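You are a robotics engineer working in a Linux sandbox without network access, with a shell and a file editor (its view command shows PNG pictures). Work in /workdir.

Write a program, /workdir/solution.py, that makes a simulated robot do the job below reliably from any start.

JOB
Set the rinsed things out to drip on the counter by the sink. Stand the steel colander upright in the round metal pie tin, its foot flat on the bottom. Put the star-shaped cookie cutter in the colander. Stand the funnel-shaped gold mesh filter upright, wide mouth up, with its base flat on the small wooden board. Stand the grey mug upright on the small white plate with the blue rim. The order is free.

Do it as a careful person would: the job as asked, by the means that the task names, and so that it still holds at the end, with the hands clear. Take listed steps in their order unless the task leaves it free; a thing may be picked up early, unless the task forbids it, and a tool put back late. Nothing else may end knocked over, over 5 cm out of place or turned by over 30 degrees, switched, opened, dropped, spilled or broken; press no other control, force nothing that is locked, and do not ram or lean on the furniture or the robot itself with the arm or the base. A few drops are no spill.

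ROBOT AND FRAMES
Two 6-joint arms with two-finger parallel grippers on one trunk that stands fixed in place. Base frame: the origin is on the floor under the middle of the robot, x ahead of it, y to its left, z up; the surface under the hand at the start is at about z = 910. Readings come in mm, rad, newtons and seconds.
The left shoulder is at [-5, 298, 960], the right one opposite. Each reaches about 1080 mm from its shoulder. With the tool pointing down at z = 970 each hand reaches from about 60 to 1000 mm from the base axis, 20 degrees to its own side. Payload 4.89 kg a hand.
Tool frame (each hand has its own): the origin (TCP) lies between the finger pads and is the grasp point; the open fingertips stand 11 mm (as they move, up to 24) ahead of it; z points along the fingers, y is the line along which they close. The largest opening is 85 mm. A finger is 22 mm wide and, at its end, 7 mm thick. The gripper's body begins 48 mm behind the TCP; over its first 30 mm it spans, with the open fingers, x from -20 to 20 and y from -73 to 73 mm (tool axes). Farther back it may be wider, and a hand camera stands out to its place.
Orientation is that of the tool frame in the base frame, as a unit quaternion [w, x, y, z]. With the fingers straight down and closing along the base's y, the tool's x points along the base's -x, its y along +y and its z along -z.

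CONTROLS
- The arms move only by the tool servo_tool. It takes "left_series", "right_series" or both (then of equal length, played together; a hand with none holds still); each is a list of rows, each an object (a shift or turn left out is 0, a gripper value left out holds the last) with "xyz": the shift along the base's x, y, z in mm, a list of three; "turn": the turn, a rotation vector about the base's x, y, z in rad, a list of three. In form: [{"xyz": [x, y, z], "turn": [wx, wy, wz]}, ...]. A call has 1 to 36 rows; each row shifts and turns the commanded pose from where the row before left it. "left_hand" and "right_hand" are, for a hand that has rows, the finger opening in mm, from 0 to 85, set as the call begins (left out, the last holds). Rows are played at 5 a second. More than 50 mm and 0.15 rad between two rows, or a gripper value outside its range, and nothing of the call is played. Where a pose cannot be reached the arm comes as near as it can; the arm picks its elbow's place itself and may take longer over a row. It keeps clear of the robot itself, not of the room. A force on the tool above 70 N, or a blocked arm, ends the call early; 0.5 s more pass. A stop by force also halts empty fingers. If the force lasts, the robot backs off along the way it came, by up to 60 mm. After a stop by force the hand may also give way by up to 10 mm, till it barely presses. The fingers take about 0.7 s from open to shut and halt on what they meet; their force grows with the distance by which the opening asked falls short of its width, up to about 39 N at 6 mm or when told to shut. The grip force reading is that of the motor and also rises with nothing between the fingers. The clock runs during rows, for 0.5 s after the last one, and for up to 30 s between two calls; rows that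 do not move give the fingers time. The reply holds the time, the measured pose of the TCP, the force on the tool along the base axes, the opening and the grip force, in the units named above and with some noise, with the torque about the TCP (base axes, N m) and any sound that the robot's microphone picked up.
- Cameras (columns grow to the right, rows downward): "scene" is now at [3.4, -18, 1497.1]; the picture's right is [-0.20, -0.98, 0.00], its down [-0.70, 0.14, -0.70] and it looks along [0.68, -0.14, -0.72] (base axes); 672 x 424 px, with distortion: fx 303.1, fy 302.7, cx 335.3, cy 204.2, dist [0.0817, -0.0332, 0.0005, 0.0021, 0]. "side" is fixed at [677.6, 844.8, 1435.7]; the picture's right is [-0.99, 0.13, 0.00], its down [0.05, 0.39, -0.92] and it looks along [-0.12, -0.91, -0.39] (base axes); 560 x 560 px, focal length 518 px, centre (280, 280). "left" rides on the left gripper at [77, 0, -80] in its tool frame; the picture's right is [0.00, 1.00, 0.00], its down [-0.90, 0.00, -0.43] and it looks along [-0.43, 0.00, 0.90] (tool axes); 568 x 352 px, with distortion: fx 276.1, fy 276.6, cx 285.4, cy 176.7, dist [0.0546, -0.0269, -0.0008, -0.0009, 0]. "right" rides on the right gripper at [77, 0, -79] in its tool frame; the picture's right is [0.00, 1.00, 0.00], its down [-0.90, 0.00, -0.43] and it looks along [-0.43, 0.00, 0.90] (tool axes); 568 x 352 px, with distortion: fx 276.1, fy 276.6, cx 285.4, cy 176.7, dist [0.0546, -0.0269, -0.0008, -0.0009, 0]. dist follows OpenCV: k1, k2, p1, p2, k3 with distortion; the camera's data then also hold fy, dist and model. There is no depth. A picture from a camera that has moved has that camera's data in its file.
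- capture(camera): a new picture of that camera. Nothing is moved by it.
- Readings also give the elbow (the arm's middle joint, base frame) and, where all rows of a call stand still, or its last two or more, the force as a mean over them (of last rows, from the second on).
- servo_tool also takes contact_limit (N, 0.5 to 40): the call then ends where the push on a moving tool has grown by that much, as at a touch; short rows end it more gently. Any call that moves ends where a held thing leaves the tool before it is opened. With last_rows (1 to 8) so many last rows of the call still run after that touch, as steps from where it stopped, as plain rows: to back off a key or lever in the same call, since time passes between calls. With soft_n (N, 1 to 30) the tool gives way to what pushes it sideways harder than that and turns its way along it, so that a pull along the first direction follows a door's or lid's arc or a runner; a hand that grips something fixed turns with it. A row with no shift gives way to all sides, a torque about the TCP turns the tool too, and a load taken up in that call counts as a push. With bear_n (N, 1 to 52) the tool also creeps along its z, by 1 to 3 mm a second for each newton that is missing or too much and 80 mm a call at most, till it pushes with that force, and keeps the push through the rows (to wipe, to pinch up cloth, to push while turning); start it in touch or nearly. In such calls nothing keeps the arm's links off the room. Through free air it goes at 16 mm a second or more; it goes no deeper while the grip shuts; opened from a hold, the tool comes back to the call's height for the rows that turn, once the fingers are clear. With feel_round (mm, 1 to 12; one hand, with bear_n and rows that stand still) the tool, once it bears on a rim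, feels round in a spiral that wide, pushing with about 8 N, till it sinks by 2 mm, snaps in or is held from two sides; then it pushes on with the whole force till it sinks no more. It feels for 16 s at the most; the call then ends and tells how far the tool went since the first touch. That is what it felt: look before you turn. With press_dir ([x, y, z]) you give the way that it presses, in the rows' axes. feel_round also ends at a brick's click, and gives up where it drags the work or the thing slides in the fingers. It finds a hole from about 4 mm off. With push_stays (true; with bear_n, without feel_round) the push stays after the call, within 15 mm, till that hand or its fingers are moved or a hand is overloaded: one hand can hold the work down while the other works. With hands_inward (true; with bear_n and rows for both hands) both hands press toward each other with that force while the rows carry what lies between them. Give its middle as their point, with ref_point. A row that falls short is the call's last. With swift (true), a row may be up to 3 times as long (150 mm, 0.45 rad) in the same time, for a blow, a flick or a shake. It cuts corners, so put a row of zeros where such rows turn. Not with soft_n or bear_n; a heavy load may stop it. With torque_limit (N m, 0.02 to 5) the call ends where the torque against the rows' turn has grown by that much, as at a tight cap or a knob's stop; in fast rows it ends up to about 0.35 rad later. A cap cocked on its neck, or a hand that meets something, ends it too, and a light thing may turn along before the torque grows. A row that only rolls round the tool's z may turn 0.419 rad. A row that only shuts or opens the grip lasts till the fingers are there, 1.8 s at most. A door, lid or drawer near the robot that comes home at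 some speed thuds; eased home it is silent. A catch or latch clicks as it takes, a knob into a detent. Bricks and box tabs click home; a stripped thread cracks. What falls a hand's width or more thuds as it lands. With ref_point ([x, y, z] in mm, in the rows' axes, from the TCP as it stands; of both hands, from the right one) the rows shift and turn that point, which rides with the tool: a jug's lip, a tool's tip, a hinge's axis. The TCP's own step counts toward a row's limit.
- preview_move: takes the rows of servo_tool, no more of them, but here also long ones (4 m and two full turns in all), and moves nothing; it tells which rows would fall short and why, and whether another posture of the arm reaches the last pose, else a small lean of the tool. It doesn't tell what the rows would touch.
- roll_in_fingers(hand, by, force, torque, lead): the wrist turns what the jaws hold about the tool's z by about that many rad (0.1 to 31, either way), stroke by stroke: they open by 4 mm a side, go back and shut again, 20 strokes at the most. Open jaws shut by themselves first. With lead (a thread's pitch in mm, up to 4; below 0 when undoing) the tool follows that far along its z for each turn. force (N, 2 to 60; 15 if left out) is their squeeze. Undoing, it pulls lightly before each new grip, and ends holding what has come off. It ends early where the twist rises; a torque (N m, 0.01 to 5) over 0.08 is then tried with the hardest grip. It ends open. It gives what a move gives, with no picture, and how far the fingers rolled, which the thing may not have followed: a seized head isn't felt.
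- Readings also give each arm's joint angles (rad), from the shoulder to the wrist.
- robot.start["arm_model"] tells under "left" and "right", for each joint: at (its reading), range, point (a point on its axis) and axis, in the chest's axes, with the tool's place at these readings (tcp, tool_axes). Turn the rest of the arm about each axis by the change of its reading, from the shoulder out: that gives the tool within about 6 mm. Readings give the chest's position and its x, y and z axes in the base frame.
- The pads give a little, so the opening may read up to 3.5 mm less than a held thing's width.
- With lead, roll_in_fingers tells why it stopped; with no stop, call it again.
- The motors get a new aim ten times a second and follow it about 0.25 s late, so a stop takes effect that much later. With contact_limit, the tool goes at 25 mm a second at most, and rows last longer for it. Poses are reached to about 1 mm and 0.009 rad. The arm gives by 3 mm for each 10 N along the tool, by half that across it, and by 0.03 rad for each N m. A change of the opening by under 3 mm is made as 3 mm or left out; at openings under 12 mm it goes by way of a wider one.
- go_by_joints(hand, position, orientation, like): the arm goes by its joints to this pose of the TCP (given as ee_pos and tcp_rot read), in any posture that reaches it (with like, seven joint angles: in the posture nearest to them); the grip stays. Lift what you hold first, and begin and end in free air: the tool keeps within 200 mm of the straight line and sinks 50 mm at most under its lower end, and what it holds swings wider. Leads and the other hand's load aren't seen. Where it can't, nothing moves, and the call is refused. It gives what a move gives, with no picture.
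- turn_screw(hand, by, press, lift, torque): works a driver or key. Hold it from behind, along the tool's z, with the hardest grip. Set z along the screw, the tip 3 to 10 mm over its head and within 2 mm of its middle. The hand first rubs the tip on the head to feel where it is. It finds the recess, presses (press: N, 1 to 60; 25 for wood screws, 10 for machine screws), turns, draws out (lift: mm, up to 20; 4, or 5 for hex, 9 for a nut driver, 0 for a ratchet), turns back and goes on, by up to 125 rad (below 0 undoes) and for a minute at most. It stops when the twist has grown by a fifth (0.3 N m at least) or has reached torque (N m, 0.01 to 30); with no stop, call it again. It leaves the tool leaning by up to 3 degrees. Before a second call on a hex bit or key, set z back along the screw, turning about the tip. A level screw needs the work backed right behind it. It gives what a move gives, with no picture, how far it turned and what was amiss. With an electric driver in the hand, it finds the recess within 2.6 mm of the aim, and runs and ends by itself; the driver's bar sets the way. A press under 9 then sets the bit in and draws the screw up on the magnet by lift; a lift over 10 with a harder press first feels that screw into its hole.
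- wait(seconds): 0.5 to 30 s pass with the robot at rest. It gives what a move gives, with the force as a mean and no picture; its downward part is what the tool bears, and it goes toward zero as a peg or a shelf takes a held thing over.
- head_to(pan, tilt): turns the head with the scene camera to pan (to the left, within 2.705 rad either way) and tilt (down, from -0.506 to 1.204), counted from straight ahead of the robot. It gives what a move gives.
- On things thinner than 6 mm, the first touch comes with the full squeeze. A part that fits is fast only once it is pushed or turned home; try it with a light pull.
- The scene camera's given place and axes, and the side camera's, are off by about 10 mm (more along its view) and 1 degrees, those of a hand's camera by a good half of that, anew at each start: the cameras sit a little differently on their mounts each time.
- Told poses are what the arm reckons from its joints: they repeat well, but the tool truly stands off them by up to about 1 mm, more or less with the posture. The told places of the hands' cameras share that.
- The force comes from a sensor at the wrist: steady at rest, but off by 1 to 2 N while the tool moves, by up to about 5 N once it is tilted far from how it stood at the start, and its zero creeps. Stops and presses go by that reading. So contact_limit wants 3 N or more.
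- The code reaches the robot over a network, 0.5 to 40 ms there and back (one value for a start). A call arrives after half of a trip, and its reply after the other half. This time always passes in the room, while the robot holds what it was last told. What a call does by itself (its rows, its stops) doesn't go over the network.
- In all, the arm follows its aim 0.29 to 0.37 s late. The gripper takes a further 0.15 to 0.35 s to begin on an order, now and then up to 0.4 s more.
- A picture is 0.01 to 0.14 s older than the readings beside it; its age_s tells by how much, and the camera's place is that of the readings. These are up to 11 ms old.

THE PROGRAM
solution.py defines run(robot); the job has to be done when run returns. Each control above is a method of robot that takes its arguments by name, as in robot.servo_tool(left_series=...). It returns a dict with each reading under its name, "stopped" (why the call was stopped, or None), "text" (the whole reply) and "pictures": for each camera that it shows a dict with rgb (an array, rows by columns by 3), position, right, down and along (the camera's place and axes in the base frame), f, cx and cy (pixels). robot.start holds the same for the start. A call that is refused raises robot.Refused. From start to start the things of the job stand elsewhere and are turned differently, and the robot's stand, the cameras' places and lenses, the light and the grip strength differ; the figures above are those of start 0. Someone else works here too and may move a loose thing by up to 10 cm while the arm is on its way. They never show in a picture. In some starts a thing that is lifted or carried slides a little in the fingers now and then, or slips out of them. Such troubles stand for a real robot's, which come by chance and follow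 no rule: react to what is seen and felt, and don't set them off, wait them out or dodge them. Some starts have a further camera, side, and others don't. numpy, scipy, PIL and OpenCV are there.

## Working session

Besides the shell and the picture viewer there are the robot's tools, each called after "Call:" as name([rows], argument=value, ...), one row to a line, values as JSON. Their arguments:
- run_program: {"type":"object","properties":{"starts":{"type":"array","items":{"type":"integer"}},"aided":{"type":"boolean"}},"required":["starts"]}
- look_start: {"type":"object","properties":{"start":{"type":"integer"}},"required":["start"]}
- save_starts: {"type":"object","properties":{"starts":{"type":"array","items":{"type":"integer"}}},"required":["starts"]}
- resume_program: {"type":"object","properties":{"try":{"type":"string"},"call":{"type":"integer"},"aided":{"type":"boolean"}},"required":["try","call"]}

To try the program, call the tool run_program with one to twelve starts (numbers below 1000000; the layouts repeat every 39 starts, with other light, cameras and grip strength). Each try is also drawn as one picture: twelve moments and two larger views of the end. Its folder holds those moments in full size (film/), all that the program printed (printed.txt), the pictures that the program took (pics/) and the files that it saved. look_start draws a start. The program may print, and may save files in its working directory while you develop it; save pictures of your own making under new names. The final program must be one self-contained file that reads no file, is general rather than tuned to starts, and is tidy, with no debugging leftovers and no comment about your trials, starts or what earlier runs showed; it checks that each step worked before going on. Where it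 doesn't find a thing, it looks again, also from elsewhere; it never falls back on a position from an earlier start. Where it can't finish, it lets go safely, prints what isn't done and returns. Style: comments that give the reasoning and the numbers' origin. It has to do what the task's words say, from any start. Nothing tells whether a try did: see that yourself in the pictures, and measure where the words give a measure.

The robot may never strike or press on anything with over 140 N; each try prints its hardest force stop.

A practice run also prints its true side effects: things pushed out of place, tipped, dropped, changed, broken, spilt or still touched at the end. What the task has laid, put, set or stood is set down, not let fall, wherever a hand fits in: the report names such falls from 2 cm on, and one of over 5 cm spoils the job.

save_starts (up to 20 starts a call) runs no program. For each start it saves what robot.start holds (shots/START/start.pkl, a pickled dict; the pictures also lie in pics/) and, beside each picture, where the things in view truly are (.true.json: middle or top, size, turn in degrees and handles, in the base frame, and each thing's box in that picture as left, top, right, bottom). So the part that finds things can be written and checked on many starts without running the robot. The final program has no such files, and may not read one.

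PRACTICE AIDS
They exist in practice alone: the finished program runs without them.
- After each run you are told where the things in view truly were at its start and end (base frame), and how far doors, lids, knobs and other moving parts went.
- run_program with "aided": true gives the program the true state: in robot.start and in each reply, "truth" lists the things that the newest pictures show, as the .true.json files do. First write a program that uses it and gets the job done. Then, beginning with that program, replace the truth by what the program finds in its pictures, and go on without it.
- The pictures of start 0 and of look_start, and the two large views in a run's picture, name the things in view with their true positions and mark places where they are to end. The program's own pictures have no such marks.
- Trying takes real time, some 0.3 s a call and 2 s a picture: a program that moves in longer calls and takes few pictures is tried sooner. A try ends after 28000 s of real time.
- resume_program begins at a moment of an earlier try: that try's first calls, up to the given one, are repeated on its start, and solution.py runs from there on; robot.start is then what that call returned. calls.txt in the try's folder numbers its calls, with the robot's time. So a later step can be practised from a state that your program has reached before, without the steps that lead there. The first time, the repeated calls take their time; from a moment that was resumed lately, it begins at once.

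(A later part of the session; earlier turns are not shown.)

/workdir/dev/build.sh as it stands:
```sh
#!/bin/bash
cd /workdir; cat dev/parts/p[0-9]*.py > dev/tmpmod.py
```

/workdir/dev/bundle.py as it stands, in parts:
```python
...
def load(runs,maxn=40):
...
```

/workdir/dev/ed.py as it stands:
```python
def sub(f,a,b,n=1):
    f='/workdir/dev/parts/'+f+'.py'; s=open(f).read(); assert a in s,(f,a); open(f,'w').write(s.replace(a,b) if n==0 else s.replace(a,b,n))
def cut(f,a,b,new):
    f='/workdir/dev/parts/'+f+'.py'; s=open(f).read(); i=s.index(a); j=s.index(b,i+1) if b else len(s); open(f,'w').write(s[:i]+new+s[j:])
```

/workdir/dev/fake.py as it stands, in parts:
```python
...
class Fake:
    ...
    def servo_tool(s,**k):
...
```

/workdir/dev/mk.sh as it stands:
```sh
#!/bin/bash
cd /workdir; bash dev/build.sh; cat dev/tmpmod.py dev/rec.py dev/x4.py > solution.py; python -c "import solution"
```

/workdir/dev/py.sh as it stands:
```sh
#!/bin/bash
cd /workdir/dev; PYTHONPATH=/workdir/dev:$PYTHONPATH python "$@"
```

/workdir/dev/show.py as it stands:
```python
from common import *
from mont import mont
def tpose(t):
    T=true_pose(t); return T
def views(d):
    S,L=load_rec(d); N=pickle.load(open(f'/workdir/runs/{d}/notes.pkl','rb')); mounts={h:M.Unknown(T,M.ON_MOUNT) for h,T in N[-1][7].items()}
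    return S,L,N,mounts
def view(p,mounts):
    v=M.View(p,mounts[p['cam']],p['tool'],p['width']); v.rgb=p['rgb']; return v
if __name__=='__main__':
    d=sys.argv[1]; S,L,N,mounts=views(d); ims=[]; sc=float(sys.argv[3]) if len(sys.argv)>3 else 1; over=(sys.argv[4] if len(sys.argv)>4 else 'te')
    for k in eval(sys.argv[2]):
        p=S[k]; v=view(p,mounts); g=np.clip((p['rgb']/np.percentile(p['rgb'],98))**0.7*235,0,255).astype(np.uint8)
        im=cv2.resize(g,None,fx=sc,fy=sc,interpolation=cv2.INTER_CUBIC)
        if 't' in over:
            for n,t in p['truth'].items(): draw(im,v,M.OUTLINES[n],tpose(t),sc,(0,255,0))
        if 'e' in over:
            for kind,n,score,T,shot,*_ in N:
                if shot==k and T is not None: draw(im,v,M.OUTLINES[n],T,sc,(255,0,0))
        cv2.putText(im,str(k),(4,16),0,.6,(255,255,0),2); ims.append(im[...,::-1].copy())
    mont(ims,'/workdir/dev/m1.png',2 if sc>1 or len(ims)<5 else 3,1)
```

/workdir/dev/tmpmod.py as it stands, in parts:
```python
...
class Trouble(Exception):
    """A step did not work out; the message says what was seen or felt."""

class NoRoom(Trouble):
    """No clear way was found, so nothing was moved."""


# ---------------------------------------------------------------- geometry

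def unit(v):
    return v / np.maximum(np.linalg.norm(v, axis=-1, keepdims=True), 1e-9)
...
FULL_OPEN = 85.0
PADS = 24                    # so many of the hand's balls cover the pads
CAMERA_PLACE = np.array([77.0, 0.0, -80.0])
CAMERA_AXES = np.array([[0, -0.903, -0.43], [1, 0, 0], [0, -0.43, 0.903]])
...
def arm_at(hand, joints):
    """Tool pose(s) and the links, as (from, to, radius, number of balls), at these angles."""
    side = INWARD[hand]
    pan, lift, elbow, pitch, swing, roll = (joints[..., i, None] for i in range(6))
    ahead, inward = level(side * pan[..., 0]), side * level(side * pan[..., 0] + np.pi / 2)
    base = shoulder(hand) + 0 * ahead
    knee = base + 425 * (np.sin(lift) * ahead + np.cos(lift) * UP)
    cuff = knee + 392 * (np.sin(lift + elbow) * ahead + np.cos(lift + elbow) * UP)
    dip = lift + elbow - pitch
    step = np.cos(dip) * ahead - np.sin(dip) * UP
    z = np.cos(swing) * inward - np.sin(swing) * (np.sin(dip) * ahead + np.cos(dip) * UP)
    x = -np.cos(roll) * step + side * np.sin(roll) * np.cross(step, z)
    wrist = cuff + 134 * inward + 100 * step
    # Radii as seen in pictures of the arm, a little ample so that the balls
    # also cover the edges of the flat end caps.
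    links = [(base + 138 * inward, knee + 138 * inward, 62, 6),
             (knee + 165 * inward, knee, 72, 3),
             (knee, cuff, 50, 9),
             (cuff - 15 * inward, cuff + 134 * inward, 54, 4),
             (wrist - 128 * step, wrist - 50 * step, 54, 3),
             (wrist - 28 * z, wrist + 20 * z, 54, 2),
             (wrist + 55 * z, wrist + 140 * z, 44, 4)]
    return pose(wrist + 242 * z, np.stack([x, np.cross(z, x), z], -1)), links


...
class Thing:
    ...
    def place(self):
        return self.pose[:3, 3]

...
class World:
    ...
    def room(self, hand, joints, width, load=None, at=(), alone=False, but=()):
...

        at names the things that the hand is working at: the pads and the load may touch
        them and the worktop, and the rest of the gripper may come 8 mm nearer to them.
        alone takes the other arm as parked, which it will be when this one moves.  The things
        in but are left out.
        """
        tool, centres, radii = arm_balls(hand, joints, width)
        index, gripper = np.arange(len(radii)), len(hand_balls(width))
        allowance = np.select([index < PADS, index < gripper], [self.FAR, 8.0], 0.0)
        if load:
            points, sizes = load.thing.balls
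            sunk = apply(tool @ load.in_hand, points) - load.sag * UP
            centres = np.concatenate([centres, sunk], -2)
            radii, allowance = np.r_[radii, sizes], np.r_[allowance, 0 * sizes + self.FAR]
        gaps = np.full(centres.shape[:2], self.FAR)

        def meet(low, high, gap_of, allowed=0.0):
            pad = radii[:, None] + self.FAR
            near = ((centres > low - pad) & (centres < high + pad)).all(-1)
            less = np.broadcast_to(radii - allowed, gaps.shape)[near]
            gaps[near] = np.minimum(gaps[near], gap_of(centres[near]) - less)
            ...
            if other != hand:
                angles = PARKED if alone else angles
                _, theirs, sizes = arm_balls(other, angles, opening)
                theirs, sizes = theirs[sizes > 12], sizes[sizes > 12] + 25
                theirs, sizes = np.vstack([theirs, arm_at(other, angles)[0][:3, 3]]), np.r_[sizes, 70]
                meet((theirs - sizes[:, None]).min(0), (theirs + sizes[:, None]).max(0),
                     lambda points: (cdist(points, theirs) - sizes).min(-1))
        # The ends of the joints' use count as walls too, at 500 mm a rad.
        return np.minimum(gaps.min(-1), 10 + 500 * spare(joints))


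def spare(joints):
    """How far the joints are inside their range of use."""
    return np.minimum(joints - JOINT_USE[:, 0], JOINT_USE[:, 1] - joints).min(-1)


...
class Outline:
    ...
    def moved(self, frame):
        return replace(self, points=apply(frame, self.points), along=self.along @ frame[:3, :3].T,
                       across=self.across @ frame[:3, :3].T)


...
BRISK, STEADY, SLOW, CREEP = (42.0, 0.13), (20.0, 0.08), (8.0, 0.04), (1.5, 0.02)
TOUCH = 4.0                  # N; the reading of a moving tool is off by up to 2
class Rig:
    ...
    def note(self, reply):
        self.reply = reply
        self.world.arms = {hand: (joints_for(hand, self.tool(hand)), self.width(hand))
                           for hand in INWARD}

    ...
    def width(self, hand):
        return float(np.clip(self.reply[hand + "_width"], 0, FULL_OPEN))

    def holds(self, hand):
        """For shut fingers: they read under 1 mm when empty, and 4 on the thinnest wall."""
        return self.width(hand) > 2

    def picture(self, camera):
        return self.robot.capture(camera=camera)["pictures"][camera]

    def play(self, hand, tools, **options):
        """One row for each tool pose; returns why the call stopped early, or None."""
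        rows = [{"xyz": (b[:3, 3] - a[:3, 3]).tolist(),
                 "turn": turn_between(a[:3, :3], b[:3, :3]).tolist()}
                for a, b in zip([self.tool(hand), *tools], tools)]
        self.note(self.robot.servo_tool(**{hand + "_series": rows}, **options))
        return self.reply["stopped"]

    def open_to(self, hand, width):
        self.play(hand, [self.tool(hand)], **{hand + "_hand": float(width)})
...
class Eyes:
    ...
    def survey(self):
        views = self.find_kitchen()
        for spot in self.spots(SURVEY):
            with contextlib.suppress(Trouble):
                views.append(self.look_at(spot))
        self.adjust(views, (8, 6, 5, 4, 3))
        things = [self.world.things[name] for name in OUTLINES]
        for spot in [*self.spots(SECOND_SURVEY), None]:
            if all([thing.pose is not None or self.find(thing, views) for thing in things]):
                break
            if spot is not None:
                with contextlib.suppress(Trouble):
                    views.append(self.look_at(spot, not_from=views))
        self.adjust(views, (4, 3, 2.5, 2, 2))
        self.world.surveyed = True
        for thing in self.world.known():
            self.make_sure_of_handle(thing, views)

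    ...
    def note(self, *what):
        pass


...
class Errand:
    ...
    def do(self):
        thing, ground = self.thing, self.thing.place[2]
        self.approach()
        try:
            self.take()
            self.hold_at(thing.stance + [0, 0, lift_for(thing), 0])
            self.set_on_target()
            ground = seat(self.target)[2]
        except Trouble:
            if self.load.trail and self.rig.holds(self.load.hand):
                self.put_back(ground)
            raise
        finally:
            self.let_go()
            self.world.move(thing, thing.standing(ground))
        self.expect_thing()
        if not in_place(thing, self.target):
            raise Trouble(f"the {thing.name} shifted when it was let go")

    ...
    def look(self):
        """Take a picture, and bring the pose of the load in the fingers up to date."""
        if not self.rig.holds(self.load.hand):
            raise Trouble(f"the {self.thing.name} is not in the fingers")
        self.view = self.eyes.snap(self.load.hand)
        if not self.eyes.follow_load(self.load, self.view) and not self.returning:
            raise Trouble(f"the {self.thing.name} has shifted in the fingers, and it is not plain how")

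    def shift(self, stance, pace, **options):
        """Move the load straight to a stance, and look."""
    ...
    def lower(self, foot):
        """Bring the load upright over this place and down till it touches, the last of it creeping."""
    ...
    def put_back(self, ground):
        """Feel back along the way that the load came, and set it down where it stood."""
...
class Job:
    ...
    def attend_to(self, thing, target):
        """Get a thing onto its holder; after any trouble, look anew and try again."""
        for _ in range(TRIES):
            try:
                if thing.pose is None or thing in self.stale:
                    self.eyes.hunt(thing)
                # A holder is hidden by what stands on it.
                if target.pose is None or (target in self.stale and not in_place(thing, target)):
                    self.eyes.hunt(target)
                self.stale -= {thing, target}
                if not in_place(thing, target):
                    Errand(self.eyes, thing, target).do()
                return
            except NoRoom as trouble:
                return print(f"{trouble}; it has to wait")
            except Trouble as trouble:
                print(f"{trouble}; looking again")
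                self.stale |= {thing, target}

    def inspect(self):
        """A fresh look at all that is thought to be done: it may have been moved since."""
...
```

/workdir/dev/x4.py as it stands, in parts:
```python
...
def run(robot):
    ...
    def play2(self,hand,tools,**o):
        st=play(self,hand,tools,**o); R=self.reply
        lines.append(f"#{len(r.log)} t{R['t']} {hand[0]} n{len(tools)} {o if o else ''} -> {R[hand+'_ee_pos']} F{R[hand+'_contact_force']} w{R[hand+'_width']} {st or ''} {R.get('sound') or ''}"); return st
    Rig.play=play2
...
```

```bash
cd /workdir; grep -n "cutter" runs/012_start19/trace.txt | cut -c1-150; echo; grep -n "mug" runs/012_start23/trace.txt | cut -c1-150; echo; cat dev/t_slide.py; dev/py.sh t_slide.py '01[0-2]_*' 2>&1 | tail -60
```

```text
18:#17 p7 find cutter 2.76 at [504.5, -542.4, 910.2] yaw 62 lean 0.0 err [-0.5, 4.6, 0.2] true yaw -82 tilt 0
22:#19 p8 confirm cutter 2.65 at [505.2, -543.1, 910.2] yaw 61 lean 0.0 err [0.2, 3.9, 0.2] true yaw -82 tilt 0
24:#21 p9 confirm cutter 2.31 at [504.9, -542.9, 910.1] yaw 61 lean 0.0 err [-0.1, 4.1, 0.1] true yaw -82 tilt 0
26:#23 p10 load cutter 1.00 at [504.8, -542.9, 910.4] yaw 61 lean 0.0 err [0.8, 3.1, 0.4] true yaw -84 tilt 0
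28:#25 p11 load cutter 1.00 at [505.0, -543.0, 939.5] yaw 61 lean 0.0 err [0.0, 3.0, 0.5] true yaw -84 tilt 0
30:#27 p12 load cutter 1.00 at [487.1, -436.6, 980.7] yaw 61 lean 0.0 err [0.1, 3.4, 0.7] true yaw -84 tilt 0
32:#29 p13 load cutter 1.00 at [468.9, -330.2, 1023.4] yaw 61 lean 0.0 err [-0.1, 3.8, 0.4] true yaw -84 tilt 0
34:#31 p14 load cutter 1.00 at [451.1, -224.8, 1063.5] yaw 61 lean 0.1 err [0.1, 3.2, 0.5] true yaw -84 tilt 0
36:#33 p15 load cutter 1.00 at [433.5, -116.8, 1064.3] yaw 61 lean 0.0 err [-0.5, 3.2, 0.3] true yaw -84 tilt 0
38:#35 p16 load cutter 1.00 at [414.9, -11.7, 1064.4] yaw 61 lean 0.2 err [-0.1, 2.3, 0.4] true yaw -84 tilt 0
42:#38 p17 load cutter 1.00 at [414.4, -10.3, 954.8] yaw 61 lean 0.3 err [-0.6, 8.7, 22.8] true yaw -78 tilt 0
43:#38 p17 touch cutter 21.91 at [414.4, -10.3, 954.8] yaw 61 lean 0.3 err [-0.6, 8.7, 22.8] true yaw -78 tilt 0
48:#43 p18 find cutter 1.55 at [413.2, -15.3, 932.8] yaw 66 lean 0.0 err [-1.8, 3.7, 0.8] true yaw -78 tilt 0
133:#118 p48 confirm cutter 1.55 at [361.4, -357.1, 937.4] yaw 38 lean 0.0 err [-0.6, 2.9, 1.4] true yaw -105 tilt 0

16:#17 p7 find mug 1.33 at [862.3, 191.8, 920.9] yaw 0 lean 0.0 err [24.0, -15.2, -0.6] true yaw 110 tilt 0
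17:#17 p7 handle mug 0.07 at [862.3, 191.8, 920.9] yaw 110 lean 0.0 err [-1.1, 2.4, -0.6] true yaw 110 tilt 0
20:#17 p7 handle mug 0.09 at [862.4, 191.8, 920.8] yaw 110 lean 0.0 err [-1.0, 2.3, -0.7] true yaw 110 tilt 0
24:#21 p8 handle mug 0.47 at [862.4, 191.8, 920.8] yaw 110 lean 0.0 err [-1.0, 2.3, -0.7] true yaw 110 tilt 0
112:#101 p40 confirm mug 1.68 at [863.7, 189.3, 921.5] yaw 111 lean 0.0 err [-0.1, -0.3, 0.0] true yaw 110 tilt 0
115:#104 p41 confirm mug 1.52 at [863.6, 189.5, 921.7] yaw 111 lean 0.0 err [-0.2, -0.1, 0.2] true yaw 110 tilt 0
117:#106 p42 load mug 2.70 at [862.3, 189.5, 922.2] yaw 114 lean 0.5 err [-0.3, -0.7, 0.8] true yaw 112 tilt 0
119:#108 p43 load mug 2.74 at [863.5, 187.3, 941.0] yaw 114 lean 1.5 err [0.2, -0.6, -0.0] true yaw 112 tilt 1
121:#110 p44 load mug 2.70 at [864.5, 186.8, 947.3] yaw 115 lean 0.8 err [0.2, -0.8, 0.5] true yaw 112 tilt 1
127:#116 p45 find mug 1.27 at [860.8, 157.8, 920.9] yaw 0 lean 0.0 err [26.5, -13.2, -0.6] true yaw 113 tilt 3
128:#116 p45 handle mug 0.27 at [860.8, 157.8, 920.9] yaw 114 lean 0.0 err [0.2, 3.9, -0.6] true yaw 113 tilt 3
129:#116 p45 handle mug 0.27 at [860.8, 157.8, 920.9] yaw 114 lean 0.0 err [0.2, 3.9, -0.6] true yaw 113 tilt 3
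137:#124 p47 confirm mug 1.10 at [863.7, 155.1, 921.5] yaw 120 lean 0.0 err [1.4, 0.3, 0.0] true yaw 113 tilt 3
140:#127 p48 confirm mug 0.41 at [860.4, 153.4, 922.4] yaw 118 lean 0.0 err [-1.5, -1.1, 0.9] true yaw 113 tilt 3
144:#131 p49 find mug 1.27 at [860.1, 156.5, 920.9] yaw 0 lean 0.0 err [25.8, -14.5, -0.6] true yaw 113 tilt 3
145:#131 p49 handle mug 0.20 at [860.1, 156.5, 920.9] yaw 116 lean 0.0 err [-1.1, 2.3, -0.6] true yaw 113 tilt 3
146:#131 p49 handle mug 0.20 at [860.1, 156.5, 920.9] yaw 116 lean 0.0 err [-1.1, 2.3, -0.6] true yaw 113 tilt 3
150:#135 p51 confirm mug 1.08 at [862.9, 155.0, 921.4] yaw 120 lean 0.0 err [0.6, 0.3, -0.1] true yaw 113 tilt 3
153:#138 p52 confirm mug 0.50 at [861.9, 154.7, 922.3] yaw 121 lean 0.0 err [-0.7, -0.3, 0.8] true yaw 113 tilt 3
155:#140 p53 load mug 2.04 at [864.3, 153.8, 925.4] yaw 121 lean 3.1 err [0.1, -0.1, 2.3] true yaw 114 tilt 1
157:#142 p54 load mug 2.43 at [864.3, 156.3, 945.7] yaw 122 lean 1.5 err [-1.1, -1.1, 1.5] true yaw 114 tilt 2
159:#144 p55 load mug 2.36 at [852.6, 91.7, 946.6] yaw 107 lean 0.9 err [-1.6, -0.9, 2.0] true yaw 99 tilt 4
161:#146 p56 load mug 2.07 at [842.6, 29.8, 947.5] yaw 92 lean 0.3 err [-2.1, -0.3, 0.9] true yaw 84 tilt 3
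163:#148 p57 load mug 2.67 at [831.3, -32.1, 947.9] yaw 77 lean 0.4 err [-1.8, -0.1, 1.4] true yaw 70 tilt 3
168:#152 p58 load mug 2.32 at [832.2, -32.9, 920.7] yaw 81 lean 0.4 err [-3.9, 0.2, 1.3] true yaw 70 tilt 3
169:#152 p58 touch mug 3.02 at [832.2, -32.9, 920.7] yaw 81 lean 0.4 err [-3.9, 0.2, 1.3] true yaw 70 tilt 3
173:#155 p59 confirm mug 1.38 at [831.7, -32.6, 917.7] yaw 80 lean 0.0 err [-0.9, -0.2, 0.2] true yaw 78 tilt 0
189:#167 p63 confirm mug 1.56 at [831.1, -32.7, 917.6] yaw 78 lean 0.0 err [-1.0, -0.4, 0.1] true yaw 78 tilt 0

from show import *
from scipy.spatial.transform import Rotation as Rot
for d in sorted(glob.glob('/workdir/runs/'+sys.argv[1]),key=lambda d:int(d.split('start')[1])):
    d=os.path.basename(d); S,L=load_rec(d); cur={}
    for i,(n,a,o) in enumerate(L):
        if n!='capture':
            st=o; 
            for h in M.INWARD:
                if h+'_hand' in a and a[h+'_hand']>1: cur.pop(h,None)
                if a.get(h+'_hand')==0: cur[h]=None
            if o['stopped'] and 'changed by as much' not in o['stopped']: print('  ',d,i+1,o['stopped'][:200])
            continue
        h=a['camera']
        if h not in cur: continue
        T=M.pose(st[h+'_ee_pos'],quat_to_R(st[h+'_tcp_rot'])); tr={NAME[t['name']]:t for t in o['truth'] if t['name'] in NAME and NAME[t['name']] in M.GOALS}
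        if not tr: continue
        if cur[h] is None:
            w=st[h+'_width']; nm='cutter' if w>30 else min((k for k in tr if k!='cutter'),key=lambda k:np.linalg.norm(np.array(tr[k]['centre'])-T[:3,3]))
            cur[h]=(nm,M.apply(M.inv(T),np.array([tr[nm]['centre']]))[0],w,tr[nm]['yaw']); continue
        nm,c0,w0,_=cur[h]
        if nm not in tr: print('  ',d,i+1,nm,'out of view'); continue
        t=tr[nm]; c=M.apply(M.inv(T),np.array([t['centre']]))[0]
        if np.linalg.norm(c-c0)>3.5: print(d,f'#{i+1}',nm,'tool-frame shift',c-c0,'world',T[:3,:3]@(c-c0),'tilt',t['tilt'],'foot',t['foot_top_z'][0],'w',w0,'->',st[h+'_width'],'F',st[h+'_finger_force'],'tq',np.round(st[h+'_wrist_torque'],2).tolist())
010_start1 #48 colander tool-frame shift [ 0.7  5.  10.7] world [ -1.3  -0.2 -11.8] tilt 3 foot 930.0 w 6.4 -> 6.0 F 38.1 tq [-0.09, 0.49, -0.12]
010_start1 #51 colander tool-frame shift [ 0.8  5.2 10.8] world [ -0.5  -0.7 -12. ] tilt 1 foot 920.0 w 6.4 -> 6.4 F 38.8 tq [0.08, 0.41, -0.07]
   010_start1 108 stopped in row 1 (left hand): the held thing left the tool; the commanded pose is now the measured one
010_start1 #111 colander tool-frame shift [-5.5  0.4 19.4] world [  0.2   0.3 -20.2] tilt 0 foot 910.0 w 8.0 -> 7.6 F 38.8 tq [0.08, 0.07, -0.04]
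010_start1 #114 colander tool-frame shift [-21.3  -1.8 103.8] world [  -0.7   -6.7 -105.8] tilt 0 foot 910.0 w 8.0 -> 7.6 F 38.6 tq [-0.03, -0.01, 0.01]
010_start1 #117 colander tool-frame shift [ 5.3 -1.3  2.7] world [-1.5 -5.8 -1.3] tilt 0 foot 910.0 w 8.0 -> 7.6 F 38.3 tq [0.0, -0.01, 0.03]
010_start1 #119 colander tool-frame shift [-21.9  -1.7 103.8] world [  -1.3   -6.1 -105.9] tilt 0 foot 910.0 w 8.0 -> 7.6 F 39.1 tq [0.03, -0.04, 0.01]
010_start1 #122 colander tool-frame shift [-5.2 -0.2 19.7] world [ -0.   -0.2 -20.4] tilt 0 foot 910.0 w 8.0 -> 7.6 F 38.5 tq [0.07, 0.09, -0.01]
010_start1 #144 colander tool-frame shift [ 0.6 -1.6  4.7] world [-0.6  0.4 -5. ] tilt 1 foot 950.0 w 6.4 -> 6.4 F 38.2 tq [-0.68, 0.06, -0.08]
010_start1 #148 colander tool-frame shift [ 0.1 -1.9  4.3] world [-0.2 -0.1 -4.7] tilt 0 foot 914.0 w 6.4 -> 6.4 F 38.5 tq [-0.78, 0.02, -0.08]
010_start4 #48 colander tool-frame shift [  9.6 -18.   28.2] world [-11.4   0.4 -32.9] tilt 10 foot 892.0 w 6.4 -> 6.1 F 22.8 tq [-0.32, -0.05, -0.01]
010_start4 #51 colander tool-frame shift [  4.4 -11.9  23.6] world [ -4.9   0.8 -26.3] tilt 6 foot 898.0 w 6.4 -> 6.1 F 22.5 tq [0.1, -0.2, 0.1]
010_start4 #68 filter tool-frame shift [1.6 2.1 4.7] world [ 0.9  0.8 -5.3] tilt 2 foot 927.0 w 4.8 -> 3.8 F 19.4 tq [0.02, -0.13, 0.04]
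010_start4 #72 filter tool-frame shift [1.7 1.  3.2] world [ 0.6 -0.3 -3.7] tilt 1 foot 921.0 w 4.8 -> 3.8 F 20.0 tq [0.01, -0.14, 0.03]
011_start4 #89 colander tool-frame shift [1.9 2.  3.3] world [-2.1  0.4 -3.8] tilt 4 foot 903.0 w 6.1 -> 6.1 F 21.0 tq [0.25, 0.09, 0.01]
   011_start4 125 stopped in row 9 (right hand): the held thing left the tool; the commanded pose is now the measured one
010_start7 #96 mug tool-frame shift [-1.4  1.2  6.1] world [ 4.2 -2.9 -3.8] tilt 4 foot 935.0 w 8.5 -> 7.6 F 24.7 tq [-0.01, 0.02, 0.09]
010_start7 #100 mug tool-frame shift [-1.4  0.4  6.1] world [ 3.5 -3.2 -4.1] tilt 0 foot 917.0 w 8.5 -> 7.6 F 24.9 tq [0.06, 0.08, 0.13]
   012_start7 27 stopped in row 6 (right hand): the held thing left the tool; the commanded pose is now the measured one
012_start7 #28 cutter tool-frame shift [-21.5 -17.4  55.1] world [ 15.9 -11.8 -58.4] tilt 0 foot 910.0 w 52.4 -> 29.5 F 2.0 tq [0.01, -0.02, 0.05]
012_start7 #97 filter tool-frame shift [ 2.4 -0.2  3.8] world [ 3.   2.3 -2.5] tilt 3 foot 923.0 w 6.5 -> 5.9 F 23.9 tq [0.07, -0.07, 0.02]
012_start7 #99 filter tool-frame shift [ 2.7 -0.6  3.4] world [ 2.6  2.6 -2.4] tilt 1 foot 930.0 w 6.5 -> 5.9 F 23.8 tq [0.08, -0.05, 0.04]
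012_start7 #103 filter tool-frame shift [ 4.2 -0.5  5.5] world [ 5.2  2.7 -3.8] tilt 4 foot 936.0 w 6.5 -> 5.9 F 23.7 tq [0.05, 0.06, 0.03]
012_start7 #105 filter tool-frame shift [4.8 0.2 5.8] world [ 6.4  0.9 -3.9] tilt 2 foot 940.0 w 6.5 -> 5.6 F 23.6 tq [0.03, 0.0, 0.02]
012_start7 #107 filter tool-frame shift [4.6 0.  5.8] world [ 6.1 -0.7 -4.1] tilt 1 foot 942.0 w 6.5 -> 5.9 F 23.7 tq [0.06, 0.0, 0.04]
012_start7 #111 filter tool-frame shift [4.5 0.1 4.9] world [ 5.7 -0.4 -3.3] tilt 0 foot 922.0 w 6.5 -> 5.6 F 23.8 tq [0.07, 0.04, 0.07]
   011_start7 122 stopped in row 3 (right hand): the arm was blocked (forearm on something outside); the commanded pose is now the measured one
   011_start7 123 stopped in row 6 (right hand): the arm was blocked (forearm on something outside); the commanded pose is now the measured one
   011_start7 124 stopped in row 4 (right hand): the arm was blocked (forearm on something outside); the commanded pose is now the measured one
   012_start9 26 stopped in row 8 (right hand): the held thing left the tool; the commanded pose is now the measured one
012_start9 #27 cutter tool-frame shift [-1.5 18.6 79.3] world [ -3.3 -42.7 -69.3] tilt 0 foot 910.0 w 52.9 -> 12.9 F 1.8 tq [0.04, -0.06, 0.04]
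011_start9 #205 colander tool-frame shift [3.9 0.5 1.8] world [-3.2 -2.2 -1.8] tilt 5 foot 964.0 w 6.4 -> 6.4 F 22.3 tq [0.24, 0.16, 0.02]
011_start9 #207 colander tool-frame shift [3.2 0.3 2.2] world [-2.3 -2.  -2.4] tilt 2 foot 972.0 w 6.4 -> 6.4 F 22.0 tq [0.23, 0.26, -0.01]
011_start9 #208 colander tool-frame shift [3.2 0.3 2.2] world [-2.3 -2.  -2.4] tilt 2 foot 972.0 w 6.4 -> 6.4 F 22.0 tq [0.23, 0.26, -0.01]
011_start9 #212 colander tool-frame shift [5.4 1.8 4.2] world [-4.2 -2.8 -4.9] tilt 3 foot 970.0 w 6.4 -> 6.4 F 21.5 tq [0.3, 0.23, 0.01]
011_start9 #214 colander tool-frame shift [5.5 1.8 4. ] world [-4.  -3.1 -4.9] tilt 2 foot 972.0 w 6.4 -> 6.4 F 22.0 tq [0.3, 0.3, 0.03]
011_start9 #216 colander tool-frame shift [5.8 1.2 3.7] world [-3.7 -3.9 -4.4] tilt 2 foot 953.0 w 6.4 -> 6.9 F 21.6 tq [0.21, 0.34, 0.01]
011_start9 #218 colander tool-frame shift [5.9 1.6 4.3] world [-3.7 -4.  -5.1] tilt 1 foot 933.0 w 6.4 -> 6.9 F 21.6 tq [0.26, 0.21, 0.03]
011_start9 #222 colander tool-frame shift [5.6 2.  3.6] world [-3.9 -3.4 -4.7] tilt 1 foot 909.0 w 6.4 -> 6.4 F 21.5 tq [0.08, 0.17, 0.01]
012_start14 #65 colander tool-frame shift [ 3.3 -0.1  2.1] world [-1.8 -2.7 -2.2] tilt 0 foot 973.0 w 6.0 -> 5.7 F 39.2 tq [0.2, 0.15, 0.01]
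012_start17 #109 mug tool-frame shift [ 4.7 -0.7  4.9] world [ 0.5 -0.7 -6.8] tilt 1 foot 917.0 w 7.9 -> 6.1 F 41.2 tq [0.01, 0.27, 0.15]
   012_start19 37 stopped in row 16 (right hand): the held thing left the tool; the commanded pose is now the measured one
012_start19 #38 cutter tool-frame shift [-0.8 -2.4 22.9] world [  1.4  -5.6 -22.3] tilt 0 foot 932.0 w 51.5 -> 35.9 F 1.4 tq [0.01, 0.02, 0.02]
012_start19 #51 colander tool-frame shift [4.1 1.  0.8] world [-2.8 -3.1 -1.1] tilt 5 foot 925.0 w 6.5 -> 6.0 F 30.1 tq [0.17, 0.32, -0.02]
012_start19 #53 colander tool-frame shift [3.9 0.7 0.3] world [-2.5 -2.9 -0.8] tilt 0 foot 940.0 w 6.5 -> 6.0 F 29.7 tq [0.28, 0.33, 0.01]
012_start19 #55 colander tool-frame shift [4.7 0.5 0.9] world [-3.1 -3.4 -1.4] tilt 0 foot 972.0 w 6.5 -> 6.0 F 30.7 tq [0.26, 0.32, -0.02]
012_start19 #57 colander tool-frame shift [4.3 0.5 0.8] world [-3.3 -2.7 -1.3] tilt 1 foot 971.0 w 6.5 -> 6.0 F 30.2 tq [0.31, 0.26, 0.0]
012_start19 #59 colander tool-frame shift [4.4 0.3 0.2] world [-3.6 -2.3 -0.7] tilt 0 foot 972.0 w 6.5 -> 6.0 F 29.6 tq [0.32, 0.21, -0.01]
012_start19 #61 colander tool-frame shift [4.  0.7 0.4] world [-3.7 -1.3 -0.9] tilt 0 foot 972.0 w 6.5 -> 6.0 F 29.9 tq [0.36, 0.13, 0.01]
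012_start19 #65 colander tool-frame shift [4.7 1.3 0.2] world [-4.7 -1.  -0.9] tilt 0 foot 914.0 w 6.5 -> 6.0 F 29.8 tq [0.31, 0.24, 0.0]
   012_start21 91 stopped in row 8 (right hand): the arm was blocked (arm near the robot's body); the commanded pose is now the measured one
   012_start23 111 stopped in row 6 (left hand): the held thing left the tool; the commanded pose is now the measured one
```

```bash
cd /workdir/dev; cat ed.py; cp -r parts parts_v2; cat > /tmp/e.py <<'E'
from ed import *
sub('p0_head','''class NoRoom(Trouble):
    """No clear way was found, so nothing was moved."""
''','''class NoRoom(Trouble):
    """No clear way was found, so nothing was moved."""


class Slipped(Trouble):
    """What was held has left the fingers."""
''')
sub('p1_arm','''             (knee + 165 * inward, knee, 72, 3),
             (knee, cuff, 50, 9),
             (cuff - 15 * inward, cuff + 134 * inward, 54, 4),
             (wrist - 128 * step, wrist - 50 * step, 54, 3),
             (wrist - 28 * z, wrist + 20 * z, 54, 2),
             (wrist + 55 * z, wrist + 140 * z, 44, 4)]''','''             (knee + 165 * inward, knee, 72, 3),
             (wrist - 128 * step, wrist - 50 * step, 54, 3),
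             (wrist - 28 * z, wrist + 20 * z, 54, 2),
             (wrist + 55 * z, wrist + 140 * z, 44, 4),
             (knee, cuff, 50, 9),
             (cuff - 15 * inward, cuff + 134 * inward, 54, 4)]''')
sub('p1_arm','''PADS = 24                    # so many of the hand's balls cover the pads
''','''PADS, FOREARM = 24, 13       # so many of an arm's balls cover these: the first and the last ones
''')
sub('p2_world','''        allowance = np.select([index < PADS, index < gripper], [self.FAR, 8.0], 0.0)
''','''        allowance = np.select([index < PADS, index < gripper], [self.FAR, 8.0], 0.0)
        # A far bent wrist brings the gripper to its own forearm; the robot halts 8 mm before that.
        own = (np.linalg.norm(centres[:, :gripper, None] - centres[:, None, -FOREARM:], axis=-1)
               - radii[:gripper, None] - radii[-FOREARM:]).min((1, 2)) - 8
''')
sub('p2_world','''        return np.minimum(gaps.min(-1), 10 + 500 * spare(joints))''','''        return np.min([gaps.min(-1), own, 10 + 500 * spare(joints)], 0)''')
E
./py.sh /tmp/e.py; bash build.sh; cat t_plan.py; (time ./py.sh t_plan.py "range(0,20)" > o1.txt 2>&1 &  ./py.sh t_plan.py "range(20,39)" > o2.txt 2>&1; wait) 2>&1 | grep real; cat o1.txt o2.txt | cut -c1-200
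```

```text
def sub(f,a,b,n=1):
    f='/workdir/dev/parts/'+f+'.py'; s=open(f).read(); assert a in s,(f,a); open(f,'w').write(s.replace(a,b) if n==0 else s.replace(a,b,n))
def cut(f,a,b,new):
    f='/workdir/dev/parts/'+f+'.py'; s=open(f).read(); i=s.index(a); j=s.index(b,i+1) if b else len(s); open(f,'w').write(s[:i]+new+s[j:])
from common import *
def perturb(w,rng):
    n=rng.choice(list(w.things)); t=w.things[n]; P=t.pose.copy()
    for _ in range(200):
        t.pose=M.shifted(P,100*M.level(rng.uniform(0,7))); pts=M.apply(t.pose,t.balls[0]); k=w.in_kitchen(pts)
        if t.place[2]>915 and not w.over(M.SINK,t.place,-t.foot): continue
        if t.place[2]<915 and w.over(M.SINK,pts).any(): continue
        if k[:,0].min()<20 or k[:,1].min()<0 or w.over(M.BASINS,pts).any(): continue
        if min(M.box_gap(w.kitchen@f,h,r,pts).min() for f,h,r in M.FURNITURE)<12: continue
        if min(min(o.gap(pts).min(),t.gap(M.apply(o.pose,o.balls[0])).min(),np.linalg.norm(o.place-t.place)-max(o.radius,t.radius)) for o in w.known() if o is not t)<15: continue
        return n
    t.pose=P; return None
if __name__=='__main__':
  for s in eval(sys.argv[1]):
    if s%39==3: continue
    w=world(s%39); out=[]; t0=time.time()
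    if s>=39: out.append(str(perturb(w,np.random.default_rng(s))))
    todo=list(M.GOALS.items())*2; done=set()
    for a,b in todo:
        if a in done: continue
        th,tg=w.things[a],w.things[b]; t1=time.time(); k=0
        for ld in M.plan_loads(w,th,tg):
            hand,g=ld.hand,ld.grip; T=th.pose@g.tool; k+=1
            try:
                for o in M.INWARD:
                    if o!=hand and w.arms[o][0] is not M.PARKED: M.plan_swing(w,o,M.PARKED,85.); w.arms[o]=(M.PARKED,85.)
                p1=M.plan_swing(w,hand,M.joints_for(hand,M.backed(T,g.way_in)),g.opening)
                p2=M.plan_delivery(w,ld,tg,th.stance+[0,0,M.lift_for(th),0]); hv=p2[-1]
            except M.Trouble as x: out.append('(noway)'); continue
            w.move(th,M.pose(M.seat(tg),M.yawed(hv[3]))); w.arms[hand]=(M.joints_for(hand,M.backed(th.pose@g.tool,g.way_in)),g.opening)
            out.append(f"{a[:3]} {hand[0]} t{180-np.degrees(M.lean(T)):.0f} s{len(p1)-1} z{','.join(str(int(z-910)) for z in p2[:,2])} y{np.degrees(hv[3]-p2[0,3]):.0f} {time.time()-t1:.0f}s"); done.add(a); break
        else: out.append(f'{a[:3]} NONE {time.time()-t1:.0f}s')
    for h in M.INWARD:
        try: M.plan_swing(w,h,M.PARKED,85.)
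        except M.Trouble: out.append('NOPARK')
    print(s,'' if len(done)==4 else 'FAIL',' | '.join(out),flush=True)
real	2m19.718s
0  cut r t30 s2 z29,63,154,154 y0 1s | col r t17 s2 z29,62,62 y0 1s | fil r t32 s2 z21,33,33 y0 1s | mug l t52 s3 z32,38 y0 1s
1  cut r t15 s1 z29,154,154 y0 0s | col r t17 s2 z29,62,62 y0 1s | fil r t48 s6 z21,33,33 y0 3s | mug l t47 s1 z32,38,38 y0 6s
2  cut r t15 s2 z29,63,154,154 y15 1s | col r t17 s2 z29,62,62 y0 1s | fil r t40 s4 z21,55,33 y-15 4s | mug l t41 s1 z32,38,38,38 y0 1s
4  cut r t15 s2 z29,154,154 y0 1s | col r t17 s2 z29,62,62 y0 1s | fil r t48 s4 z21,33,33 y0 6s | mug r t47 s1 z32,38 y0 0s
5  cut r t30 s4 z29,51,72,181,154 y0 6s | col r t17 s2 z29,62,62 y0 1s | fil r t32 s2 z21,33,33 y0 1s | mug r t52 s4 z32,38,38 y0 3s
6  cut r t15 s2 z29,154,154 y60 0s | col r t17 s2 z29,62,62 y0 1s | fil r t32 s2 z21,33,33 y0 1s | mug l t41 s1 z32,58,34,38 y-15 2s
7  cut r t30 s3 z29,33,64,193,154 y0 8s | col r t17 s2 z29,62,62 y0 1s | fil r t32 s2 z21,33,33 y-60 1s | mug r t41 s4 z32,38 y-30 1s
8  cut r t30 s1 z29,154,154 y30 0s | col r t17 s2 z29,62,62 y0 2s | fil r t32 s2 z21,33,33 y0 1s | mug l t41 s1 z32,38,38 y-30 0s
9  cut r t30 s1 z29,63,154,154 y0 0s | col r t23 s2 z29,62,62 y-15 2s | fil r t32 s2 z21,33,33 y0 0s | mug l t47 s1 z32,38 y0 0s
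10  cut r t15 s3 z29,29,154,154 y0 0s | col r t17 s2 z29,62,62 y0 1s | fil r t32 s2 z21,33,33 y0 1s | mug l t41 s1 z32,38,38 y-30 0s
11  (noway) | cut r t30 s5 z29,51,187,154 y45 26s | col r t17 s2 z29,62,62 y0 2s | fil r t40 s2 z21,33,33 y0 1s | mug l t41 s1 z32,38,38 y-45 0s
12  cut r t15 s1 z29,154,154 y0 0s | col r t17 s2 z29,62,62 y0 1s | fil r t26 s2 z21,55,33 y0 1s | mug l t41 s1 z32,38,38,38 y0 1s
13  cut r t30 s1 z29,154,154 y0 0s | col r t17 s2 z29,62,62 y0 1s | fil r t40 s2 z21,33,33 y45 1s | mug r t41 s2 z32,38,38 y0 2s
14  cut r t15 s2 z29,63,154,154 y0 1s | col r t17 s2 z29,62,62 y0 1s | fil r t32 s2 z21,55,33 y0 0s | mug r t41 s3 z32,33,40,38 y0 2s
15  cut r t30 s2 z29,154,154 y0 0s | col r t17 s2 z29,62,62 y0 1s | fil r t48 s1 z21,33,33 y0 1s | mug l t41 s1 z32,38,38 y0 2s
16  cut r t15 s2 z29,29,154,154 y60 1s | col r t17 s2 z29,62,62 y0 2s | fil r t32 s2 z21,33,33 y0 1s | mug l t41 s1 z31,56,48,38 y0 2s
17  cut r t15 s1 z29,155,154 y0 0s | col r t17 s2 z29,62,62 y0 1s | fil r t32 s2 z21,33,33 y0 1s | mug r t47 s3 z32,38,38 y0 1s
18  cut r t30 s3 z29,45,40,59,69,86,128,167,154 y-15 10s | col r t17 s2 z29,62,62 y0 2s | fil l t40 s2 z21,33,33 y0 1s | mug l t41 s4 z32,38 y-30 1s
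19  cut r t15 s1 z29,154,154 y0 0s | col r t23 s2 z29,62,62 y-15 3s | fil r t48 s2 z21,33,33 y0 1s | mug l t47 s2 z32,38 y-30 1s
20  cut r t15 s2 z29,63,63,154,154 y0 1s | col r t17 s2 z29,62,62 y0 1s | fil r t26 s2 z21,91,33 y0 1s | mug r t41 s3 z32,30,40,38 y0 2s
21  cut r t15 s2 z29,154,154 y60 0s | col r t17 s2 z29,62,62 y0 1s | fil r t40 s2 z21,38,33 y0 2s | mug l t41 s1 z32,38,38 y-30 0s
22  cut r t30 s2 z29,63,154,154 y15 1s | col r t17 s2 z29,62,62 y-15 2s | fil r t32 s2 z21,33,33 y-75 2s | mug l t47 s1 z32,38,38 y0 0s
23  cut r t15 s2 z29,154,154 y0 1s | col r t17 s2 z29,62,62 y0 1s | fil r t32 s2 z21,33,33 y0 0s | mug l t52 s2 z32,38,38 y0 0s
24  cut r t30 s2 z29,29,154,154 y0 0s | col r t23 s2 z29,62,62 y0 2s | fil r t32 s2 z21,33,33 y0 1s | mug l t41 s1 z32,38,38,38 y0 1s
25  cut r t15 s2 z29,29,154,154 y60 0s | col r t17 s2 z29,62,62 y0 1s | fil r t32 s2 z21,33 y0 1s | mug l t47 s1 z32,38,38 y-30 0s
26  cut r t15 s2 z29,154,154 y45 0s | col r t17 s2 z29,62,62 y-15 2s | fil r t32 s2 z21,33,33 y0 1s | mug l t41 s2 z32,61,37,38 y-30 2s
27  cut r t30 s3 z29,42,158,154 y0 6s | col r t17 s2 z29,62,62 y0 2s | fil r t40 s3 z21,33,33 y0 2s | mug r t52 s2 z32,38 y0 0s
28  cut r t15 s2 z29,154,154 y0 1s | col r t17 s2 z29,62,62 y0 1s | fil r t40 s3 z21,33,33 y-30 1s | mug r t41 s4 z32,38 y-30 1s
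29  cut r t15 s2 z29,63,63,154,154 y0 1s | col r t17 s2 z29,62,62 y0 1s | fil r t26 s2 z21,55,33 y0 0s | mug l t41 s1 z32,38,38 y0 1s
30  cut r t30 s3 z29,64,51,76,106,142,153,154 y0 5s | col r t17 s2 z29,62,62 y0 1s | fil r t26 s2 z21,33,33 y0 1s | mug l t47 s1 z32,38 y0 0s
31  cut r t15 s1 z29,155,154 y15 0s | col r t17 s2 z29,62,62 y0 1s | fil r t32 s2 z21,33,33 y0 1s | mug l t47 s1 z32,38,38 y0 0s
32  cut r t15 s2 z29,154,154 y45 0s | col r t17 s2 z29,62,62 y0 2s | fil r t32 s2 z21,33,33,33 y45 1s | mug l t47 s1 z32,38 y0 0s
33  cut r t15 s1 z29,154,154 y0 0s | col r t17 s2 z29,62,62 y0 1s | fil r t48 s2 z21,33,33 y0 1s | mug l t47 s2 z32,38 y0 1s
34  cut r t30 s3 z29,88,150,154,154 y0 3s | col r t17 s3 z29,62,62 y0 2s | fil r t32 s2 z21,33,33 y0 0s | mug l t41 s1 z32,32,38,38 y0 1s
35  cut r t15 s2 z29,154,154 y0 0s | col r t17 s2 z29,62,62 y0 1s | fil r t32 s2 z21,33,33 y0 0s | mug r t52 s4 z32,38 y0 1s
36  cut r t15 s2 z29,63,154,154 y0 0s | col r t17 s2 z29,62,62 y0 1s | fil r t32 s2 z21,33,33 y15 1s | mug l t41 s1 z32,38,38 y-30 0s
37  cut r t15 s2 z29,154,154 y0 1s | col r t17 s2 z29,62,62 y0 1s | fil r t48 s4 z21,33,33 y0 4s | mug l t35 s1 z32,54,57,38 y0 3s
38  cut r t15 s2 z29,154,154 y0 0s | col r t17 s2 z29,62,62 y0 2s | fil r t48 s2 z21,33,33 y0 1s | mug l t35 s1 z32,52,36,38 y0 7s
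```

```bash
cd /workdir/dev; cat > /tmp/e.py <<'E'
from ed import *
cut('p6_rig','    def holds(self, hand):','    def picture(','')
sub('p6_rig','''        self.note(self.robot.servo_tool(**{hand + "_series": rows}, **options))
''','''        self.note(self.robot.servo_tool(**{hand + "_series": rows}, **options))
        if "left the tool" in (self.reply["stopped"] or ""):
            raise Slipped(f"what the {hand} hand held has slipped out")
''')
sub('p8_job','''        except Trouble:
            if self.load.trail and self.rig.holds(self.load.hand):
                self.put_back(ground)
            raise
''','''        except Trouble as trouble:
            if self.load.trail and not isinstance(trouble, Slipped):
                self.put_back(ground)
            raise
''')
sub('p8_job','''        if not self.rig.holds(self.load.hand):
            raise Trouble(f"the {self.thing.name} is not in the fingers")
''','''        # Shut fingers read under 1 mm when empty, and 4 on the thinnest wall.
        if self.rig.width(self.load.hand) < max(2, self.load.grip.closed - 12):
            raise Slipped(f"the {self.thing.name} is not in the fingers")
''')
sub('p8_job','''        with contextlib.suppress(Trouble):
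            self.look()
            for stance in self.load.trail[::-1]:
                self.shift(stance, SLOW, contact_limit=TOUCH)
        with contextlib.suppress(Trouble):
            self.lower(np.r_[self.thing.place[:2], ground])
''','''        with contextlib.suppress(Trouble):
            self.look()
            for stance in self.load.trail[::-1]:
                self.shift(stance, SLOW, contact_limit=TOUCH)
        with contextlib.suppress(Trouble):
            self.look()
            self.lower(np.r_[self.thing.place[:2], ground])
''')
sub('../x4','''        st=play(self,hand,tools,**o); R=self.reply
        lines.append(f"#{len(r.log)} t{R['t']} {hand[0]} n{len(tools)} {o if o else ''} -> {R[hand+'_ee_pos']} F{R[hand+'_contact_force']} w{R[hand+'_width']} {st or ''} {R.get('sound') or ''}"); return st''','''        try: return play(self,hand,tools,**o)
        finally:
            R=self.reply; st=R['stopped']
            lines.append(f"#{len(r.log)} t{R['t']} {hand[0]} n{len(tools)} {o if o else ''} -> {R[hand+'_ee_pos']} F{R[hand+'_contact_force']} w{R[hand+'_width']} {st or ''} {R.get('sound') or ''}")''')
E
./py.sh /tmp/e.py; bash mk.sh; grep -n "holds(" parts/*; du -sh ../runs; df -h /workdir | tail -1
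```

```text
1.8G	../runs
/dev/vda        252G  3.3G   78G   5% /
```

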